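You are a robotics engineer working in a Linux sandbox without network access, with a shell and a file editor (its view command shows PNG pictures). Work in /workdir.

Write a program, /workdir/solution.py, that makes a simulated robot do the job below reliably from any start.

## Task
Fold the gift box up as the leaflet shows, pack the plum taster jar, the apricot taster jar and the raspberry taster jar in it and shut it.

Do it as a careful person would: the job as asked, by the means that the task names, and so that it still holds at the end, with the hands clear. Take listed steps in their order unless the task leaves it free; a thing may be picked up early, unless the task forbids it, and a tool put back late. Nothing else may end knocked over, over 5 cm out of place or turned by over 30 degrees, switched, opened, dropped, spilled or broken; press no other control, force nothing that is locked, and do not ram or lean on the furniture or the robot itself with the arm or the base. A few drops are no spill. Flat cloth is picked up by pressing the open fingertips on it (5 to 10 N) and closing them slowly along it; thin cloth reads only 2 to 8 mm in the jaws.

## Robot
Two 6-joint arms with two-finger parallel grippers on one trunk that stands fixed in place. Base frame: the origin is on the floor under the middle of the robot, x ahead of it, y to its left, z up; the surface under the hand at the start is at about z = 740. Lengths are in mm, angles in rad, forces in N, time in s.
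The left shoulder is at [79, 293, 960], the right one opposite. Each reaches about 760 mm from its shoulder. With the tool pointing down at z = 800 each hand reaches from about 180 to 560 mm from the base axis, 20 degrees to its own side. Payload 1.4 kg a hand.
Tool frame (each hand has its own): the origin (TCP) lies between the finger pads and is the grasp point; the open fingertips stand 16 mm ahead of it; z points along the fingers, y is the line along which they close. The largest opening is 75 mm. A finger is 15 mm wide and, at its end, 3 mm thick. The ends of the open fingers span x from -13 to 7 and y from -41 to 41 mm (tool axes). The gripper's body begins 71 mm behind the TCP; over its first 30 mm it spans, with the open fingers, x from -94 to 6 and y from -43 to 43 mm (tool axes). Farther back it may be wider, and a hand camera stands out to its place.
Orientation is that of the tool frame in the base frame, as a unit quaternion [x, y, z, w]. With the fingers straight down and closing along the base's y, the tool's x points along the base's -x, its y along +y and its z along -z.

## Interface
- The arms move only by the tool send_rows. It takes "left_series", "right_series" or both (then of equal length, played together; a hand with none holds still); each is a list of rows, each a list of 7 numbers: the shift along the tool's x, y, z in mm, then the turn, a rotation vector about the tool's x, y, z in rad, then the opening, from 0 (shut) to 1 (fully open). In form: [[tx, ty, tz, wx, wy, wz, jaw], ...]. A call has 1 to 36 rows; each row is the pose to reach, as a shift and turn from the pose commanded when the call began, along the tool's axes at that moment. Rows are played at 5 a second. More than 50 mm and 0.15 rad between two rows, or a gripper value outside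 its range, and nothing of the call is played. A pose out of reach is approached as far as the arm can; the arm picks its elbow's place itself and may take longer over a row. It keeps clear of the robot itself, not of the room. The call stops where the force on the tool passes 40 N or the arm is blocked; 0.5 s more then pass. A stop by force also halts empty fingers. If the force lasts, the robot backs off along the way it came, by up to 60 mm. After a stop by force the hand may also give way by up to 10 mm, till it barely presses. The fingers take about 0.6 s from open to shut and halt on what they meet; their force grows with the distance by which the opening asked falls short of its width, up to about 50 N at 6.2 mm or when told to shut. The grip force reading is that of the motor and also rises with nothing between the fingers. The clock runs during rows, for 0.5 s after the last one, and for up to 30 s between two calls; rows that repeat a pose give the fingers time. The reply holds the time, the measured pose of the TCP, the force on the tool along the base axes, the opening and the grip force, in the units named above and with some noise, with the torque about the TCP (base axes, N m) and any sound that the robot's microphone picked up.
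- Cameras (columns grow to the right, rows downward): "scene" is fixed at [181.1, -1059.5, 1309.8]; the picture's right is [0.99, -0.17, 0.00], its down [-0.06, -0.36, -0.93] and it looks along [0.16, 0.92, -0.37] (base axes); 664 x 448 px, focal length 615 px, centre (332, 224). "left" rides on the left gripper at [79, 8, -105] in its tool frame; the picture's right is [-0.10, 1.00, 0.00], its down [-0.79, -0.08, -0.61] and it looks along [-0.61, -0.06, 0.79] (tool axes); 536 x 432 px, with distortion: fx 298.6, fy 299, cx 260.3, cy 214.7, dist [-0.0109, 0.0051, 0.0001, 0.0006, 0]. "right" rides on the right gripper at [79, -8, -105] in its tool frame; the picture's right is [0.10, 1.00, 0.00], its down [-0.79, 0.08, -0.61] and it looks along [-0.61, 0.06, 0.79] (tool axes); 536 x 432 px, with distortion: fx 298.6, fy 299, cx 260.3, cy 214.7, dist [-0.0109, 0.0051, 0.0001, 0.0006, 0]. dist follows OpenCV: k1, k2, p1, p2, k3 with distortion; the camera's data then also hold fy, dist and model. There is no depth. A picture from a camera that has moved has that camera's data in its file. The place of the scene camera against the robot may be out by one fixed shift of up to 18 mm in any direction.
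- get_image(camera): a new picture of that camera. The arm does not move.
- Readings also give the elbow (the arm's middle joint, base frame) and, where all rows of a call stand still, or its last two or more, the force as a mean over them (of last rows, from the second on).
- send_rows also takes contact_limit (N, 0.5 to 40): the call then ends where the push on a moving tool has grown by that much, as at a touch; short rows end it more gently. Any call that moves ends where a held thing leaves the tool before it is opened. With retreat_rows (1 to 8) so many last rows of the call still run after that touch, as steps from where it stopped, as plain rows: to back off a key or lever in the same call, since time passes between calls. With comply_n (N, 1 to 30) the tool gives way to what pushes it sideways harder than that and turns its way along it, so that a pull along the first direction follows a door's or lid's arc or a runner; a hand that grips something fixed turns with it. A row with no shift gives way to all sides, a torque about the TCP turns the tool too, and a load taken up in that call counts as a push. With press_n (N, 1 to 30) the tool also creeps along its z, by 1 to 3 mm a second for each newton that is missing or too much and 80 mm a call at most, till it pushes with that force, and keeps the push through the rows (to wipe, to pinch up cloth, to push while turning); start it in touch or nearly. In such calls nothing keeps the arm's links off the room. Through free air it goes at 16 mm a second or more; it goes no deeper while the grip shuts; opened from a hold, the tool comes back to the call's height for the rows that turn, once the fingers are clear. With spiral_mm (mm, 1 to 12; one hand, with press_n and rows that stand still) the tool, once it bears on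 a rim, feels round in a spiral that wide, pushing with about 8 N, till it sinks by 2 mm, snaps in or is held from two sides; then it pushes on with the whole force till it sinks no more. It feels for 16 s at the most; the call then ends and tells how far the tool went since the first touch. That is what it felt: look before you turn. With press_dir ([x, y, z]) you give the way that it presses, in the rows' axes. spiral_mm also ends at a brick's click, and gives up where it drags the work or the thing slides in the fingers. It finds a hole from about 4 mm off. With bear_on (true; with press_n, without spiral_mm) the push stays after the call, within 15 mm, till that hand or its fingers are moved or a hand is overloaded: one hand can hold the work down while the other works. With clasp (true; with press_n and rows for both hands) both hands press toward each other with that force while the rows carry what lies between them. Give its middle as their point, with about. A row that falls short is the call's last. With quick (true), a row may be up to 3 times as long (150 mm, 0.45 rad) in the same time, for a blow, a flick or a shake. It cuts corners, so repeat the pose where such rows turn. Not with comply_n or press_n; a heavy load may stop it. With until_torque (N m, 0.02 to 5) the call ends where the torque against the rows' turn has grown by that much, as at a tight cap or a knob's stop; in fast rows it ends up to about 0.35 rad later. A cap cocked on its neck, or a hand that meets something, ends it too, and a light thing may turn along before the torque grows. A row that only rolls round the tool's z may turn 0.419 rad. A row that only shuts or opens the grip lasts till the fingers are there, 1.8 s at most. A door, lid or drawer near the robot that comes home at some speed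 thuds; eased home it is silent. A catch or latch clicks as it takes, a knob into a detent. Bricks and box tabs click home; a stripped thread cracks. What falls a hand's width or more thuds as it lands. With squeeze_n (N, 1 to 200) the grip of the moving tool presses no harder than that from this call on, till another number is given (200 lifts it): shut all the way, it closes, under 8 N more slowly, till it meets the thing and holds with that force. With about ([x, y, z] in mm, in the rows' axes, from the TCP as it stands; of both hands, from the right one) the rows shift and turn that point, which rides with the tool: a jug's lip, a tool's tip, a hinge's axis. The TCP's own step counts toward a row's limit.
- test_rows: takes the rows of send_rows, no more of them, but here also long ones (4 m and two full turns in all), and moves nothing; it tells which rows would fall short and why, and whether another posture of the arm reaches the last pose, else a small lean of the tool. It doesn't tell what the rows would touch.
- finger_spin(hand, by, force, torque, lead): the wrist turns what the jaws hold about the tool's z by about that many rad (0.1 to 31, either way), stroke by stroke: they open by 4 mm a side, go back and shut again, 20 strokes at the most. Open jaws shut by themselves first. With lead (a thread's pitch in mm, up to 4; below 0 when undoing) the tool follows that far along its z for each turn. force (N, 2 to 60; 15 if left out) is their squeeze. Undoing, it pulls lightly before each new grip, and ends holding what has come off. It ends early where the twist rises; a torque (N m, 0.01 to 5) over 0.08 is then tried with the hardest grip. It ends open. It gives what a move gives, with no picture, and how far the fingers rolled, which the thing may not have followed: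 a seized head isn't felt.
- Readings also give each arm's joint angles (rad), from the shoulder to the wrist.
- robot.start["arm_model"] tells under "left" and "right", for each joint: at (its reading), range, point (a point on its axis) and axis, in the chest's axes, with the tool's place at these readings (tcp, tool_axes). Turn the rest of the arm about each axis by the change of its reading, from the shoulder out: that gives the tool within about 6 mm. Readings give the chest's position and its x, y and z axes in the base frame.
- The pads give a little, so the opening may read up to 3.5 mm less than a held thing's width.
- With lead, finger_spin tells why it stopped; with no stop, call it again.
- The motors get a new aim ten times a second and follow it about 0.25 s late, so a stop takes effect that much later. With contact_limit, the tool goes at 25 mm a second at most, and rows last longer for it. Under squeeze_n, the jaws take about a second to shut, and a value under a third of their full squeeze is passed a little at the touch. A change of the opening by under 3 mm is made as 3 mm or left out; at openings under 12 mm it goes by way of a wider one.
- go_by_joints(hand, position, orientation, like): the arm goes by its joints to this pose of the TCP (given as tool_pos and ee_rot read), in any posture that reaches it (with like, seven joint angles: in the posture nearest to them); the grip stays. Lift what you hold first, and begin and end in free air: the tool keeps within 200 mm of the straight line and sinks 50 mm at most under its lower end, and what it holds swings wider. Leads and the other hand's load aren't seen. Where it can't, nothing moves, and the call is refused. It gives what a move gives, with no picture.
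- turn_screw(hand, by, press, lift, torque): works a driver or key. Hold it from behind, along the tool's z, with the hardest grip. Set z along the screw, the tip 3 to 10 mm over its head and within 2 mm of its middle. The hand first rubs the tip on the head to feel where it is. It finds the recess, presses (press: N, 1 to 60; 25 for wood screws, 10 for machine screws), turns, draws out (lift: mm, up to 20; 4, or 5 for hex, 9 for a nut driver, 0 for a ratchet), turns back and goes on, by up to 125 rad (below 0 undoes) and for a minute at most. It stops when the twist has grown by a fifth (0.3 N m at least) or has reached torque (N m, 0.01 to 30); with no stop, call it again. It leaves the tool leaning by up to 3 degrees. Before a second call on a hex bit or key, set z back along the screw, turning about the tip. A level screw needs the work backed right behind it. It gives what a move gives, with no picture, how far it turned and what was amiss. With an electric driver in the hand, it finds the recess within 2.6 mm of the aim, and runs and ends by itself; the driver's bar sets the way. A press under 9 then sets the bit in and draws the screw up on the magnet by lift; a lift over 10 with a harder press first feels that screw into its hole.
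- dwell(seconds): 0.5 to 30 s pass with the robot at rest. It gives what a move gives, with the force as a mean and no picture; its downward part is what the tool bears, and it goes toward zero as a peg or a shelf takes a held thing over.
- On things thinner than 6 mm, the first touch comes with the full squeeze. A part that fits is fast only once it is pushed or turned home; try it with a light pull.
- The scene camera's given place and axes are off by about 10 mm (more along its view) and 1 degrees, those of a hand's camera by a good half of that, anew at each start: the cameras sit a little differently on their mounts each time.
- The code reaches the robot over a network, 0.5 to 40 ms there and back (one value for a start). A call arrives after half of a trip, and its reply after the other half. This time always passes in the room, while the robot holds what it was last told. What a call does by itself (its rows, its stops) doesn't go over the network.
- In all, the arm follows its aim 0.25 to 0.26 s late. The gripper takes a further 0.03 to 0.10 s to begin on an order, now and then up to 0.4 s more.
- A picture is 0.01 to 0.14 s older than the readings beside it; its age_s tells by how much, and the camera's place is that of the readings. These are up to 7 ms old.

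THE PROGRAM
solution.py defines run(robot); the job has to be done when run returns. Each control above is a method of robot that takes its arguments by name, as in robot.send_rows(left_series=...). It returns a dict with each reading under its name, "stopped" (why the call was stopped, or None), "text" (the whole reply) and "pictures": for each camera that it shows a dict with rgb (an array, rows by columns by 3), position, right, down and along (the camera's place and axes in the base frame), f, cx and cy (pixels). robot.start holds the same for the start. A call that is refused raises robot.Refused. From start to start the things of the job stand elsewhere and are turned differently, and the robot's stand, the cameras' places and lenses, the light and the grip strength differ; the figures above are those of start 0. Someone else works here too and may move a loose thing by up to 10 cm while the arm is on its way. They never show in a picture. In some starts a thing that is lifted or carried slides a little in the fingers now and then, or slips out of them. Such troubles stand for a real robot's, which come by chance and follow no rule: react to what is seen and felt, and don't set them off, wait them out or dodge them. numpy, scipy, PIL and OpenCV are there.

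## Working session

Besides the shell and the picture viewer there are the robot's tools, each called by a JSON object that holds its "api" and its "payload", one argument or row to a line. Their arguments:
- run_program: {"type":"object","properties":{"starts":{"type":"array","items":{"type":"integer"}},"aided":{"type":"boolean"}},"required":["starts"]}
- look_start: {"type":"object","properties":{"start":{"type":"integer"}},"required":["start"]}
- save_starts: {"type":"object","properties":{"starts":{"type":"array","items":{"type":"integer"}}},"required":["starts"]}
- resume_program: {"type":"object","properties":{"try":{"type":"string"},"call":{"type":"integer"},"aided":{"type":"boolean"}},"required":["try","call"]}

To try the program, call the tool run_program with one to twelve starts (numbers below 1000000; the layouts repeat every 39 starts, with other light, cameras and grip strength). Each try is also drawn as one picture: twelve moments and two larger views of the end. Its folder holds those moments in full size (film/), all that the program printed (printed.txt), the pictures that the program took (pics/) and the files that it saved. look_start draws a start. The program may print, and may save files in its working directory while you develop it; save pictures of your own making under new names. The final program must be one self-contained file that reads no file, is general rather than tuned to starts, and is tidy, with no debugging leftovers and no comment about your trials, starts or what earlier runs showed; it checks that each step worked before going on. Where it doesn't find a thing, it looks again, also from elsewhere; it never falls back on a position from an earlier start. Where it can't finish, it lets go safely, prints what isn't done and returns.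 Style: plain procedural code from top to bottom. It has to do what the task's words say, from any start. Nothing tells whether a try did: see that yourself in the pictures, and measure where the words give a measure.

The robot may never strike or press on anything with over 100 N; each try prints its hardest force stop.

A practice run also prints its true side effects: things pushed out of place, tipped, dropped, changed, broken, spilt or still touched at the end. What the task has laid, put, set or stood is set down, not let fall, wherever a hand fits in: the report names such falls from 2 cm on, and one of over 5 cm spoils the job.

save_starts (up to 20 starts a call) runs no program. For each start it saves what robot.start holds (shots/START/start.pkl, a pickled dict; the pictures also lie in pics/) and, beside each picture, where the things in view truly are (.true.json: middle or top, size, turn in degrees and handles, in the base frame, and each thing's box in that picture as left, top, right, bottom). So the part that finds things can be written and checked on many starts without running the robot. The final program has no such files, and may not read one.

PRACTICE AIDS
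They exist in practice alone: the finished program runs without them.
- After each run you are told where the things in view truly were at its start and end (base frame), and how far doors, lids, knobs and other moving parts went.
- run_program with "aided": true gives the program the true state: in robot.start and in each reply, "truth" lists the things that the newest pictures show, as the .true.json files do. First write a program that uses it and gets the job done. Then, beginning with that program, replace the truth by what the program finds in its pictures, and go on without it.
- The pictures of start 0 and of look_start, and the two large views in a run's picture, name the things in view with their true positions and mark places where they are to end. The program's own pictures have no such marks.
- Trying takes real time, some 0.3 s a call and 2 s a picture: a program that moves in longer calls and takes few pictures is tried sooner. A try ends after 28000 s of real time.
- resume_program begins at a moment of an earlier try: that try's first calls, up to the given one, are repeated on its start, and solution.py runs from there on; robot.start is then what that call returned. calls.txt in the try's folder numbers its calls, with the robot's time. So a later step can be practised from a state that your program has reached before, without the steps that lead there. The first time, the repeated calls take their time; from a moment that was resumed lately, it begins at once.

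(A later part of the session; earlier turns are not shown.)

```bash
cd /workdir; ls; ls src; wc -l src/*.py | grep -v sta.py
```

```text
__pycache__
belief.sh
dev
dry.py
dry2.py
ident.pkl
m0.png
m12.png
m24.png
m36.png
mk
mk2
mont.py
pics
pr.sh
runs
shots
solution.py
src
start0
state.sh
summ.py
t.png
a_geom.py
b_move.py
bel.py
c_see.py
d_fold.py
dbg.py
e_side.py
f_lid.py
prim.py
sta.py
x1.py
x10.py
x11.py
x2.py
x3.py
x4.py
x5.py
x6.py
x7.py
x8.py
x9.py
   242 src/a_geom.py
   117 src/b_move.py
     1 src/bel.py
   205 src/c_see.py
   132 src/d_fold.py
   122 src/dbg.py
    87 src/e_side.py
   102 src/f_lid.py
     8 src/prim.py
    31 src/x1.py
    16 src/x10.py
     3 src/x11.py
    22 src/x2.py
     4 src/x3.py
    13 src/x4.py
    16 src/x5.py
    11 src/x6.py
     8 src/x7.py
    10 src/x8.py
     9 src/x9.py
  1160 total
```

```bash
cd /workdir; cat src/a_geom.py src/b_move.py
```

```text
import re

import cv2
import numpy as np
from scipy.spatial.transform import Rotation

HANDS = ('left', 'right')
SIDE = {'left': 1, 'right': -1}
OTHER = {'left': 'right', 'right': 'left'}
TABLE = 740.0
S = {}


# ---------------------------------------------------------------- geometry

def V(*a):
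    return np.array(a, float)


def unit(v):
    return v / np.maximum(np.linalg.norm(v, axis=-1, keepdims=True), 1e-9)


def norm(v):
    return float(np.linalg.norm(v))


def sincos(degrees):
    return np.sin(np.radians(degrees)), np.cos(np.radians(degrees))


def wrap(degrees):
    return (degrees + 180) % 360 - 180


def rx(degrees):
    s, c = sincos(degrees)
    return V((1, 0, 0), (0, c, -s), (0, s, c))


def ry(degrees):
    s, c = sincos(degrees)
    return V((c, 0, s), (0, 1, 0), (-s, 0, c))


def rz(degrees):
    s, c = sincos(degrees)
    return V((c, -s, 0), (s, c, 0), (0, 0, 1))


def turn(vector):
    return cv2.Rodrigues(np.array(vector, float))[0]


def turn_vector(R):
    return Rotation.from_matrix(R).as_rotvec()


ZERO, UP = V(0, 0, 0), V(0, 0, 1)
DOWN = np.diag([-1., 1, -1])


def tool(yaw=0, lean_x=0, lean_y=0):
    """Fingers down, closing along y, turned by yaw; then leaned so that they point toward +x and +y."""
    return rx(lean_y) @ ry(-lean_x) @ rz(yaw) @ DOWN


# ---------------------------------------------------------------- the arms

Q_MIN = V(-2.5, -1.53, 0.55, -1.535, -1.535, -2.059)
Q_MAX = V(2.5, 2.05, 3.054, 1.535, 1.535, 2.059)
STIFFNESS = V(72, 72, 72, 9.6, 9.7, 10)
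FRICTION_LAG = V(4, 10, 8, 4, 5, 5) / 1000


def shoulder(hand):
    return V(60, 300 * SIDE[hand], 960)


def chain(hand, q):
    """Tool position and axes, and the joints' places and axes."""
    a = np.degrees(q)
    R1 = rz(a[0])
    R2 = R1 @ ry(a[1])
    R3 = R2 @ ry(a[2] - 90)
    R4 = R3 @ ry(a[3] - 90)
    R5 = R4 @ rx(a[4])
    R6 = R5 @ rz(a[5])
    places = np.cumsum([shoulder(hand), R1 @ [20, 0, 0], R2 @ [0, 0, 264], R3 @ [245, 0, 60],
                        R4 @ [0, 0, -74], ZERO], axis=0)
    axes = V(R1[:, 2], R1[:, 1], R1[:, 1], R1[:, 1], R4[:, 0], R5[:, 2])
    return places[-1] + R6 @ [-44, 0, -166.3], R6 @ DOWN, places, axes


def jacobian(hand, q, point):
    places, axes = chain(hand, q)[2:]
    return np.cross(axes, point - places).T


def joints_for(hand, p, R):
    """Joint angles for a tool pose; a pose too far away gives the stretched arm."""
    w = p + R @ [-44, 0, -166.3] - shoulder(hand)
    q1 = np.arctan2(w[1], w[0])
    M = rz(-np.degrees(q1)) @ R @ DOWN
    pitch = np.arctan2(M[0, 2], M[2, 2])
    u, v = np.hypot(w[0], w[1]) - 20 + 74 * np.sin(pitch), w[2] + 74 * np.cos(pitch)
    fore = np.hypot(245, 60)
    bend = np.arccos(np.clip((u * u + v * v - 264 ** 2 - fore ** 2) / (2 * 264 * fore), -1, 1))
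    q2 = np.arctan2(u, v) - np.arctan2(fore * np.sin(bend), 264 + fore * np.cos(bend))
    q3 = bend + np.arctan2(60, 245)
    return V(q1, q2, q3, pitch + np.pi - q2 - q3, -np.arcsin(np.clip(M[1, 2], -1, 1)), np.arctan2(M[1, 0], M[1, 1]))


def read_pose(hand):
    reply = S['reply']
    return V(*reply[hand + '_tool_pos']), Rotation.from_quat(reply[hand + '_ee_rot']).as_matrix()


def opening(hand):
    return S['reply'][hand + '_opening']


# ---------------------------------------------------------------- the blank

def mirrored(half):
    return half + [(-x, y) for x, y in half[::-1]]


def make_panels():
    """name: (parent, a point of its crease, the way it extends from there, outline on the flat blank)."""
    notch = [(10.2 * np.cos(a), -108.7 + 10.2 * np.sin(a)) for a in np.radians([75, 45, 20, 0])]
    tuck = [(83.8, 213.7), (83.2, 243), (81.3, 250), (76.5, 257.5), (70, 262), (62, 264)]
    ear = [(94.9, 57.5), (141.5, 57.5), (145.3, 61.3), (145.3, 91.3), (121, 105.5), (94.9, 107.5)]
    wing = [(87.1, 112), (95, 113.3), (102, 116.5), (110, 122.3), (117, 129.5), (126, 142), (133.5, 155.5),
            (133.5, 191.8), (87.1, 208)]
    panels = {'base': (None, (0, 0), (0, 0), mirrored([(98.3, -54), (98.3, 54)])),
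              'front': ('base', (0, -54), (0, -1), mirrored(notch + [(94.9, -108.7), (94.9, -54)])),
              'back': ('base', (0, 54), (0, 1), mirrored([(94.9, 54), (94.9, 109)])),
              'lid': ('back', (0, 109), (0, 1), mirrored([(87.1, 109), (87.1, 213.7)])),
              'tuck': ('lid', (0, 213.7), (0, 1), mirrored(tuck))}
    for s, side in ((-1, 'left '), (1, 'right ')):
        for name, parent, crease, outline in [
                ('front ear', 'front', 94.9, [(x, -y) for x, y in ear[::-1]]),
                ('back ear', 'back', 94.9, ear),
                ('wing', 'lid', 87.1, wing),
                ('outer', 'base', 98.3, [(98.3, -55.3), (153.3, -55.3), (153.3, 55.3), (98.3, 55.3)]),
                ('top', side + 'outer', 153.3, [(153.3, -52), (160.1, -52), (160.1, 52), (153.3, 52)]),
                ('inner', side + 'top', 160.1, [(160.1, -52), (213.2, -48.8), (213.2, 48.8), (160.1, 52)])]:
            panels[side + name] = (parent, (s * crease, 0), (s, 0), [(s * x, y) for x, y in outline[::s]])
    return panels


def along(points, step):
    """Evenly spaced points on a polyline, with their tangents."""
    P, T = [], []
        n = max(1, round(norm(b - a) / step))
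        P += [a + (b - a) * (i + .5) / n for i in range(n)]
        T += [unit(b - a)] * n
    return np.array(P), np.array(T)


PANELS = make_panels()
CREASES = list(PANELS)[1:]
OUTLINES = {name: V(*[(x, y, 0) for x, y in panel[3] + panel[3][:1]]) for name, panel in PANELS.items()}
RIMS = {name: along(outline, 5) for name, outline in OUTLINES.items()}


def folded(angles):
    """Turn and shift of every panel, from the flat blank to the box with these crease angles."""
    frames = {'base': (np.eye(3), ZERO)}
    for name, angle in zip(CREASES, np.radians(angles)):
        parent, (x, y), (dx, dy), _ = PANELS[name]
        R, t = frames[parent]
        M, pivot = turn((dy * angle, -dx * angle, 0)), V(x, y, 1.5)
        frames[name] = (R @ M, t + R @ (pivot - M @ pivot))
    return frames


# ---------------------------------------------------------------- what is believed
# One Gaussian belief holds the box's pose (x, y, yaw), its crease angles, the error of the scene camera's
# pose and, for each arm, its joint offsets, the error of its mount, of its camera's aim and the joints' play.

BOX = np.arange(3)
FOLD = {name: 3 + i for i, name in enumerate(CREASES)}
FOLDS = np.arange(3, 19)
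ERRORS = {'scene': np.arange(19, 25), 'left': np.arange(25, 46), 'right': np.arange(46, 67)}
PLAY = V(5, 2, 2, 2, 3, 2) / 1000


def first_belief():
    root = np.zeros((67, 67))
    root[BOX, BOX] = 20, 20, 4
    root[FOLDS, FOLDS] = .3
    root[ERRORS['scene'], ERRORS['scene']] = [12] * 3 + [.015] * 3
    for hand in HANDS:
        e, home = ERRORS[hand], V(330, 200 * SIDE[hand], 900)
        root[e, e] = np.r_[.012, .015, .015, .045, .045, .045, [6] * 3, [.008] * 3, [.012] * 3, PLAY]
        root[np.ix_(e[6:9], e[:6])] = -jacobian(hand, joints_for(hand, home, DOWN), home) @ root[np.ix_(e[:6], e[:6])]
    S['x'], S['cov'] = np.zeros(67), root @ root.T


def loosen(index, spread, value=None):
    """Widens the belief about these values; with a value it forgets the old ones."""
    if value is not None:
        S['x'][index] = value
        S['cov'][index, :] = 0
        S['cov'][:, index] = 0
    S['cov'][index, index] += np.square(spread)


def true_pose(hand, q, x):
    e = x[ERRORS[hand]]
    p, R = chain(hand, q + e[:6] + e[15:])[:2]
    M = turn(e[9:12])
    return shoulder(hand) + e[6:9] + M @ (p - shoulder(hand)), M @ R


def joints_to_read(hand, p, R):
    e = S['x'][ERRORS[hand]]
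    M = turn(e[9:12]).T
    return joints_for(hand, shoulder(hand) + M @ (p - shoulder(hand) - e[6:9]), M @ R) - e[:6] - e[15:]


def hand_pose(hand):
    return true_pose(hand, joints_for(hand, *read_pose(hand)), S['x'])


def fold(name):
    return S['x'][FOLD[name]]


def box_axes():
    return rz(S['x'][2])


def on_box(x, y, z):
    return V(S['x'][0], S['x'][1], TABLE) + box_axes() @ V(x, y, z)


def in_box(point):
    return (point - on_box(0, 0, 0)) @ box_axes()


# ---------------------------------------------------------------- moving
# A waypoint puts the tool's point t at P with the axes R and the jaws' gap, and pushes there with the force F.
# What it leaves out stays as it is. v is the longest step per row and n the least number of rows.

TIP = V(-2, 0, 16)


def to(P=None, R=None, gap=None, F=None, t=None, v=20, n=1):
    return dict(P=P, R=R, gap=gap, F=F, t=t, v=v, n=n)


def at(hand):
    p, R = hand_pose(hand)
    return p + R @ S['aim'][hand]['t']


def take_up_readings(hand):
    """Makes the hand's present pose its aim, as the robot does after a stop."""
    p, R = hand_pose(hand)
    S['sent'][hand] = read_pose(hand)
    S['lag'][hand] = np.zeros(6)
    S['aim'][hand].update(P=p + R @ S['aim'][hand]['t'], R=R, F=ZERO)


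def steps(start, waypoints):
    a, out = dict(start), []
    for w in waypoints:
        if w['t'] is not None:
            a.update(P=a['P'] + a['R'] @ (w['t'] - a['t']), t=w['t'])
        b = {key: a[key] if w[key] is None else w[key] for key in a}
        spin = turn_vector(a['R'].T @ b['R'])
        n = int(np.ceil(max(w['n'], norm(b['P'] - a['P']) / w['v'], norm(spin) / .12, norm(b['F'] - a['F']) / 4) - 1e-6))
        for u in np.arange(1, n + 1) / n:
            out.append({key: a[key] + (b[key] - a[key]) * u for key in ('P', 'gap', 'F', 't')})
            out[-1]['R'] = a['R'] @ turn(spin * u)
        a = b
    return out


def step_joints(hand, step):
    return joints_to_read(hand, step['P'] - step['R'] @ step['t'], step['R'])


def slack(hand, P, R, t=TIP):
    """How far the joints stay from their limits in this pose (rad)."""
    q = step_joints(hand, dict(P=P, R=R, t=t))
    return min((q - Q_MIN).min(), (Q_MAX - q).min())


def commands(hand, waypoints):
    """The poses to command so that the soft, sticky joints follow the waypoints and press as asked."""
    before, (p0, R0), out = step_joints(hand, S['aim'][hand]), S['sent'][hand], []
    for step in steps(S['aim'][hand], waypoints):
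        q = step_joints(hand, step)
        S['lag'][hand] = np.clip(S['lag'][hand] + 3 * (q - before), -FRICTION_LAG, FRICTION_LAG)
        give = jacobian(hand, q, step['P']).T @ step['F'] / 1000 / STIFFNESS
        p, R = chain(hand, np.clip(q + S['lag'][hand] + give, Q_MIN, Q_MAX))[:2]
        spin = turn_vector(R0.T @ R)
        n = int(max(norm(p - p0) / 48, norm(spin) / .145)) + 1
        out += [(p0 + (p - p0) * u, R0 @ turn(spin * u), step['gap']) for u in np.arange(1, n + 1) / n]
        before, p0, R0, S['aim'][hand] = q, p, R, step
    return out


def move(plans, **options):
    """Plays {hand: waypoints}; tells whether the move ran to its end."""
    paths = {hand: commands(hand, waypoints) for hand, waypoints in plans.items()}
    count, first = max(len(path) for path in paths.values()), 0
    while first < count:
        series, last = {}, min(first + 36, count)
        for hand, path in paths.items():
            p0, R0 = S['sent'][hand]
            series[hand + '_series'] = [[*map(float, (p - p0) @ R0), *map(float, turn_vector(R0.T @ R)), float(gap / 75)]
                                        for p, R, gap in (path[min(i, len(path) - 1)] for i in range(first, last))]
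        S['reply'] = S['robot'].send_rows(**series, **options)
        S['clicks'] += S['reply']['text'].count('click')
        short = ' '.join(text for key, text in S['reply'].items() if 'out of reach' in key)
        first = first + int(re.search(r'row (\d+)', short)[1]) if short else last
        for hand, path in paths.items():
            S['sent'][hand] = path[min(first, len(path)) - 1][:2]
        if S['reply']['stopped'] or short and 'short by 0.0 mm' not in short:
            for hand in HANDS if S['reply']['stopped'] else paths:
                take_up_readings(hand)
            return False
    return True


def go(hand, *waypoints, **options):
    return move({hand: waypoints}, **options)


def open_jaws(hand, gap):
    S['aim'][hand]['gap'] = gap
    return go(hand, to(n=3), squeeze_n=200)


def swing(hand, P, R):
    """Goes by the joints through free air, which also sets the commanded pose exactly."""
    aim = dict(S['aim'][hand], P=P, R=R, F=ZERO, t=TIP)
    p, R = chain(hand, step_joints(hand, aim))[:2]
    S['reply'] = S['robot'].go_by_joints(hand=hand, position=p.tolist(), orientation=Rotation.from_matrix(R).as_quat().tolist())
    S['aim'][hand], S['sent'][hand], S['lag'][hand] = aim, (p, R), np.zeros(6)


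def rest(hand, gap=None):
    return to(V(270, 320 * SIDE[hand], 930), DOWN, gap, ZERO, TIP, v=45)


def wake(robot):
    S.update(robot=robot, reply=robot.start, sent={}, lag={}, mount={}, clicks=0,
             aim={hand: dict(gap=75., t=TIP) for hand in HANDS})
    first_belief()
    for hand in HANDS:
        take_up_readings(hand)
        S['mount'][hand] = fit_mount(robot.start['pictures'][hand], *read_pose(hand), opening(hand))
```

```bash
cd /workdir; cat src/c_see.py src/d_fold.py
```

```text
# ---------------------------------------------------------------- seeing

def lens(picture):
    return dict(C=V(*picture['position']), R=V(picture['right'], picture['down'], picture['along']).T,
                f=V(picture['f'], picture.get('fy', picture['f'])), c=V(picture['cx'], picture['cy']),
                d=V(*picture.get('dist', np.zeros(5))))


def project(cam, P):
    q = (P - cam['C']) @ cam['R']
    x, y = q[..., 0] / np.maximum(q[..., 2], 5), q[..., 1] / np.maximum(q[..., 2], 5)
    k1, k2, p1, p2, k3 = cam['d']
    r = np.minimum(x * x + y * y, 3)
    g = 1 + r * (k1 + r * (k2 + r * k3))
    u = np.stack([x * g + 2 * p1 * x * y + p2 * (r + 2 * x * x), y * g + p1 * (r + 2 * y * y) + 2 * p2 * x * y], -1)
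    return np.clip(u * cam['f'] + cam['c'], -4000, 4000)


def sample(image, u, outside=0):
    w = u.reshape(-1, u.shape[-2], 2).astype(np.float32)
    out = cv2.remap(image, w[..., 0], w[..., 1], cv2.INTER_LINEAR, borderMode=cv2.BORDER_CONSTANT, borderValue=outside)
    return out.reshape(u.shape[:-1] + image.shape[2:])


def normals(cam, P, T):
    u = project(cam, P)
    t = unit(project(cam, P + T) - u)
    return u, np.stack([t[:, 1], -t[:, 0]], 1)


def find_steps(level, inside, outside, u, n, reach):
    """Along each normal, the offset at which a run of `inside` pixels turns into one of `outside` pixels."""
    s = np.arange(-reach - 4, reach + 4.1, .5)
    L, A, B = (sample(image, u[:, None] + n[:, None] * s[:, None]) for image in (level, inside, outside))
    k, rows = np.arange(8, len(s) - 8), np.arange(len(u))
    fits = (A[:, k - 4] + A[:, k - 6] + A[:, k - 8]) * (B[:, k + 4] + B[:, k + 6] + B[:, k + 8]) > 4.5
    score = fits * np.maximum(L[:, k - 2] - L[:, k + 2], 0) * (1 - .4 * np.abs(s[k]) / reach)
    near = k[score.argmax(1)][:, None] + np.arange(-4, 5)
    w = np.maximum(L[rows[:, None], near - 1] - L[rows[:, None], near + 1], 0) ** 2 + 1e-9
    return (w * s[near]).sum(1) / w.sum(1), score.max(1) > 0


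def solve(residual, x, prior, cov, free, scale):
    """A robust Gauss-Newton step on the free values of x; gives x, its covariance and the residuals."""
    r0 = residual(x)
    J = np.zeros((len(r0), len(x)))
    for i in free:
        J[:, i] = (residual(x + 1e-5 * (np.arange(len(x)) == i)) - r0) / 1e-5
    root = np.linalg.cholesky(cov)
    A, r, r0 = J @ root, r0, r0 + J @ (prior - x)
    for _ in range(4):
        w = 1 / (scale ** 2 + r * r)
        inverse = np.linalg.inv(A.T @ (A * w[:, None]) + np.eye(len(x)))
        u = -inverse @ (A.T @ (w * r0))
        r = r0 + A @ u
    return prior + root @ u, root @ inverse @ root.T, r


def finger_outline(gap):
    g, P, T = gap / 2, [], []
    back = V((2, g + 27.5, -50), (2, g + 19.1, -30), (2, g + 10, -9.5), (2, g + 7.7, 2), (2, g + 5.6, 13))
    end = V((3.3, g + 3.4, 16.6), (3.3, g + 1, 16.6))
    pad = V((1, g, 13.6), (-6.2, g, 12.7), (-16.7, g, .9), (-21.4, g, -5.3), (-31.7, g, -20.5))
    for line, step in ((back, 3), (end, .4), (pad, 2.5)):
        p, t = along(line, step)
        P += [p, p * [1, -1, 1]]
        T += [-t, t * [1, -1, 1]]
    return np.vstack(P), np.vstack(T)


def fit_mount(picture, p, R, gap):
    """A hand camera's place in the tool frame: as given, and as the outline of the open fingers shows it."""
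    cam = lens(picture)
    cam.update(C=(cam['C'] - p) @ R, R=R.T @ cam['R'])

    def moved(v):
        return dict(cam, C=cam['C'] + v[:3], R=turn(v[3:]) @ cam['R'])

    light = cv2.GaussianBlur(picture['rgb'].max(2).astype(np.float32), (0, 0), .8)
    P, T = finger_outline(gap)
    n = normals(cam, P, T)[1][::3]
    shifts = np.stack(np.meshgrid(*[np.arange(-21, 22, 1.5)] * 3), -1).reshape(-1, 1, 3)
    u = project(cam, P[::3] - shifts)
    contrast = sample(np.log(light + 5), u + 4 * n, 0) - sample(np.log(light + 5), u - 4 * n, 9)
    v = np.r_[shifts[np.clip(contrast, -.3, .6).mean(1).argmax(), 0], 0, 0, 0]
    u, n = normals(moved(v), P, T)
    limit = np.sqrt(np.median(sample(light, u[None] + 5 * n)) * np.median(sample(light, u[None] - 5 * n)))
    dark = (light < limit).astype(np.float32)
    for reach in (6, 3, 2):
        u, n = normals(moved(v), P, T)
        s, good = find_steps(-light, dark, 1 - dark, u, n, reach)
        seen = u + n * s[:, None]
        v = solve(lambda w: ((project(moved(w), P) - seen) * n).sum(1)[good], v, np.zeros(6),
                  np.diag([900] * 3 + [4e-5] * 3), range(6), reach / 2)[0]
    return cam, moved(v)


def colours(rgb):
    """Which pixels are card and which table, judged against the table's green in this picture."""
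    image = cv2.GaussianBlur(rgb.astype(np.float32), (0, 0), 1.) + 3
    a, b = np.log(image[..., 0] / image[..., 1]), np.log(image[..., 2] / image[..., 1])
    lit = image[..., 1] > 28
    green, brown = lit & (a - .35 * b < .045) & (a + b < -.15), lit & (a - .35 * b > .25)
    if green.mean() > .03:
        a0, b0 = np.median(a[green]), np.median(b[green])
    elif brown.any():
        a0, b0 = np.median(a[brown]) - .36, np.median(b[brown]) + .19
    else:
        a0, b0 = -.12, -.24
    a, b = a - a0, b - b0
    table = lit & (a < .12) & (a > -.15) & (np.abs(b) < .14) & (a + b < .17)
    card = lit & (a > .24) & (a < .62) & (b < -.08) & (b > -.5)
    return dict(level=image[..., 0] - image[..., 1] * np.exp(a0 + .18), card=card.astype(np.float32),
                table=table.astype(np.float32), a=a, b=b, light=image[..., 1])


def snap(camera):
    """A new picture, with its colours and what is needed to place its camera."""
    return view_of(camera, S['robot'].get_image(camera=camera)['pictures'][camera])


def view_of(camera, picture):
    view = dict(colours(picture['rgb']), camera=camera, rgb=picture['rgb'], lens=lens(picture))
    if camera in HANDS:
        given, fitted = S['mount'][camera]
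        R = view['lens']['R'] @ given['R'].T
        view.update(q=joints_for(camera, view['lens']['C'] - R @ given['C'], R), lens=fitted)
    return view


def camera_of(view, x):
    """The view's camera in the base frame, as the values x have it."""
    cam, e = view['lens'], x[ERRORS[view['camera']]]
    if view['camera'] == 'scene':
        return dict(cam, C=cam['C'] + e[:3], R=turn(e[3:]) @ cam['R'])
    p, R = true_pose(view['camera'], view['q'], x)
    M = R @ turn(e[12:15])
    return dict(cam, C=p + R @ TIP + M @ (cam['C'] - TIP), R=M @ cam['R'])


def camera_on_box(view, x):
    cam, axes = camera_of(view, x), rz(x[2])
    return dict(cam, C=(cam['C'] - V(x[0], x[1], TABLE)) @ axes, R=axes.T @ cam['R'])


def card_mask(cam, frames, shape):
    """Where the box covers a picture of twice the size."""
    mask = np.zeros((shape[0] * 2, shape[1] * 2), np.uint8)
    for name, (R, t) in frames.items():
        a, b = (np.round(project(cam, (OUTLINES[name] + z * UP) @ R.T + t) * 8 + 2).astype(np.int32) for z in (0, 3))
        for polygon in [a, b] + [np.array([a[i], a[i + 1], b[i + 1], b[i]]) for i in range(len(a) - 1)]:
            cv2.fillPoly(mask, [polygon], 1, shift=2)
    return mask


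def silhouette(cam, angles, shape):
    """The rims' points on the box's silhouette: place on the blank, pixel, outward normal and panel."""
    frames = folded(angles)
    mask, out = card_mask(cam, frames, shape), []
    for i, (name, (R, t)) in enumerate(frames.items()):
        P, T = RIMS[name]
        u, n = normals(cam, P @ R.T + t, T @ R.T)
        n *= np.sign(((project(cam, (P + np.cross(T, UP)) @ R.T + t) - u) * n).sum(1))[:, None]
        top = project(cam, (P + 3 * UP) @ R.T + t)
        upper = ((top - u) * n).sum(1) > 0
        P, u = P + np.outer(upper, 3 * UP), np.where(upper[:, None], top, u)
        covered = sample(mask, np.array([u + 2 * n, u + 4 * n]) * 2 + .5, 1).any(0)
        ahead = (P @ R.T + t - cam['C']) @ cam['R'][:, 2] > 25
        out.append(np.c_[P, u, n, np.full(len(P), i)][ahead & ~covered])
    out = np.vstack(out)
    return out[:, :3], out[:, 3:5], out[:, 5:7], out[:, 7].astype(int)


def fit_box(view, x, reaches):
    """Moves the belief, beginning at x, till the box's silhouette lies on the card's edges in the view."""
    free = np.r_[BOX, FOLDS, ERRORS[view['camera']]]
    cov, hits = S['cov'], 0
    for reach in reaches:
        P, u, n, owner = silhouette(camera_on_box(view, x), x[FOLDS], view['card'].shape)
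        if len(P) < 10:
            break
        s, good = find_steps(view['level'], view['card'], view['table'], u, n, reach)
        P, seen, n, owner = P[good], (u + n * s[:, None])[good], n[good], owner[good]

        def residual(y):
            R, t = (np.array(part)[owner] for part in zip(*folded(y[FOLDS]).values()))
            return ((project(camera_on_box(view, y), np.einsum('nij,nj->ni', R, P) + t) - seen) * n).sum(1)

        x, cov, r = solve(residual, x, S['x'], S['cov'], free, max(reach / 3, 1.5))
        hits = int((np.abs(r) < 1.5).sum())
    return x, cov, hits


def learn(view, reaches=(24, 12, 6, 3, 2)):
    if view['camera'] in HANDS:
        play = ERRORS[view['camera']][15:]
        loosen(play, PLAY, 0)
    S['x'], S['cov'], hits = fit_box(view, S['x'], reaches)
    return hits


def look(camera):
    return learn(snap(camera))


# ---------------------------------------------------------------- folding
# The work frame is the box's own, turned by quarter turns to lie nearest to the base frame. Its flaps then point
# to the left and right, and each is worked by the hand of its side. `out` counts toward that hand's side.

def work_axes():
    return rz((S['x'][2] + 45) % 90 - 45)


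def spot(hand, ahead, out, z):
    return on_box(0, 0, 0) + work_axes() @ V(ahead, out * SIDE[hand], z)


def push(hand, ahead, out, up):
    return work_axes() @ V(ahead, out * SIDE[hand], up)


def leaning(hand, pitch, inward, yaw=0):
    """The fingers point ahead by `pitch` and toward the other hand's side by `inward`."""
    return work_axes() @ tool(yaw * SIDE[hand], pitch, -inward * SIDE[hand])


def outer_tip(hand, gap):
    return TIP + V(0, SIDE[hand] * gap / 2, 0)


def inner_tip(hand, gap):
    return TIP - V(0, SIDE[hand] * gap / 2, 0)


def touch_down(P, force):
    return [to(P + 10 * UP), to(P - 3 * UP, v=4.5), to(), to(F=-force * UP)]


def hold(hand, ahead, out, R, force=14, z=3):
    P = spot(hand, ahead, out, z)
    return go(hand, to(P + 80 * UP, R, 0, ZERO, TIP, v=45), *touch_down(P, force))


def let_go(hand):
    go(hand, to(F=ZERO), to(S['aim'][hand]['P'] + 90 * UP, v=30), rest(hand))


def arc(hand, ahead, crease, angle, radius, moment=0, z=1.5):
    """The waypoint on the underside of a flap that stands at this angle, pushing with the crease's moment."""
    s, c = sincos(angle)
    return dict(P=spot(hand, ahead, crease + radius * c + 1.5 * s, z + radius * s - 1.5 * c),
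                F=push(hand, 0, -s, c) * moment / radius)


def face(name, x, y, z, angle, force=0):
    """The waypoint at a point of a panel folded to this angle, pushing on its outer face."""
    angles = S['x'][FOLDS]
    angles[CREASES.index(name)] = angle
    R, t = folded(angles)[name]
    return dict(P=on_box(*(R @ V(x, y, z) + t)), F=box_axes() @ R[:, 2] * force)


def prise(hand, ahead, pin_at, edge, pitch, roll):
    """Bends a flat flap up a little: one finger pins the card by its crease, the other grips its edge and rolls."""
    grip = edge - pin_at
    wide = min(75, grip + 11)
    go(hand, to(spot(hand, ahead, pin_at, 80), leaning(hand, pitch, 4), wide, ZERO, inner_tip(hand, wide), v=45),
       to(spot(hand, ahead, pin_at, 28)), to())
    look(hand)
    pin = spot(hand, ahead, pin_at, 3)
    go(hand, *touch_down(pin, 20))
    go(hand, to(pin - 3 * UP, gap=0, t=inner_tip(hand, grip), n=3), to(n=3), squeeze_n=16); st('shut', hand)
    held = S['aim'][hand]['gap'] = max(opening(hand) - roll / 6, 0)
    go(hand, to(R=leaning(hand, pitch, -roll), F=-16 * UP)); st('rolled', hand)
    go(hand, to(gap=min(75, held + 16), n=2), to(F=ZERO), to(pin + 35 * UP), squeeze_n=200)
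    go(hand, to(spot(hand, ahead, edge + 20, 70), leaning(hand, 5, 45), 40, t=outer_tip(hand, 40), v=35), to())


def wedge(hand, ahead, edge):
    return [to(spot(hand, ahead, edge + 14, 14), leaning(hand, 5, 45), 40, ZERO, outer_tip(hand, 40)),
            to(spot(hand, ahead, edge + 10, 1.5), v=5), to(spot(hand, ahead, edge - 8, 1.5), v=5)]


def press_crease(hand, ahead, radius, pitch):
    """Presses an over-folded wall down from above, which sets its crease, and lets it rise again."""
    go(hand, to(arc(hand, ahead, 54, 143, radius)['P'], leaning(hand, pitch, 16), F=push(hand, 0, -1, -9)),
       to(arc(hand, ahead, 54, 152, radius)['P'], F=push(hand, 0, -3, -24)), to(n=6)); st('pressed', hand)
    go(hand, to(**arc(hand, ahead, 54, 143, radius, 200)),
       *[to(**arc(hand, ahead, 54, a, radius), R=leaning(hand, pitch, 30)) for a in (130, 115, 100, 88)])


def raise_back_wall(hand):
    other = OTHER[hand]
    prise(hand, -10, 205.7, 264, 15, 32); lk(hand, ['tuck'], [12])
    hold(other, 20, 35, leaning(other, 5, 50), 20); st('hold', other)
    go(hand, *wedge(hand, -10, 263)); st('under', hand)
    go(hand, *[to(**arc(hand, -10, 54, a, r, 190), v=30) for a, r in (
        (2, 201), (5, 200), (10, 199), (16, 198), (24, 196), (32, 194), (40, 191), (50, 188), (60, 185), (70, 185),
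        (80, 185), (90, 185), (100, 185), (108, 185))]); st('108', hand)
    go(hand, to(F=ZERO), *[to(**arc(hand, -10, 54, a, r), v=40) for a, r in ((95, 187), (80, 190), (65, 195), (60, 225), (58, 260))],
       to(spot(hand, -10, 290, 160), v=40), to(spot(hand, -10, 270, 100), leaning(hand, 5, 65), 0, t=TIP, v=40))
    lk(hand, ['back', 'lid', 'tuck'], [43, 2, 15])
    go(hand, to(spot(hand, -10, 125, 35), v=30),
       *[to(**arc(hand, -10, 54, a, 50, 200 * min(1, (a - 40) / 50)), R=leaning(hand, 5, 65 - (a - 50) * .35))
         for a in range(50, 141, 10)], to(F=push(hand, 0, -1, -6))); st('140', hand)
    go(other, to(F=ZERO), to(spot(other, 20, 50, 14)), to(spot(other, 20, 200, 70), v=35), rest(other)); st('alone', hand)
    press_crease(hand, -10, 49, 10)
    go(hand, to(spot(hand, -10, 110, 55), leaning(hand, 5, 50)), to(spot(hand, -10, 220, 90), v=35))
    lk(hand, ['back', 'lid', 'tuck'], [83, 2, 15])
    go(hand, rest(hand))


def over_lid(hand):
    """Waypoints from the hand's rest, over the standing lid, to above the base."""
    return [to(V(330, 250 * SIDE[hand], 1000), tool(0, 20), v=45), to(spot(hand, 10, -5, 240), leaning(hand, 33, 4), v=45),
            to(spot(hand, 15, -15, 170), leaning(hand, 24, 3), v=45), to(spot(hand, 5, -13, 90), leaning(hand, 16, -4), v=45),
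            to(spot(hand, 5, 6, 40), leaning(hand, 7, -3))]


def raise_front_wall(hand):
    other = OTHER[hand]
    go(other, to(gap=0), *over_lid(other), to(R=leaning(other, 2, -1)),
       *touch_down(spot(other, 5, 7, 3), 23)); st('hold', other)

    def sweep(a, r, moment):
        gap = max(20, 40 - a / 4)
        return to(**arc(hand, -26, 54, a, r, moment), R=leaning(hand, min(25, 5 + a / 5), min(58, 45 + a / 8), min(25, a / 4)),
                  gap=gap, t=outer_tip(hand, gap))

    go(hand, to(spot(hand, -26, 140, 70), leaning(hand, 5, 45), 40, ZERO, outer_tip(hand, 40), v=45), *wedge(hand, -26, 108)); st('under', hand)
    go(hand, *[sweep(a, max(43, 48 - a / 6), 195) for a in (8, 16, 24, 32, *range(40, 151, 10))], to(F=push(hand, 0, -1, -7))); st('140', hand)
    go(other, to(F=ZERO), *over_lid(other)[::-1], rest(other)); st('alone', hand)
    press_crease(hand, -26, 46, 8)
    go(hand, to(spot(hand, -26, 68, 75)), to(spot(hand, -26, 130, 100), v=35)); lk(hand, ['front'], [85])
    go(hand, rest(hand))
```

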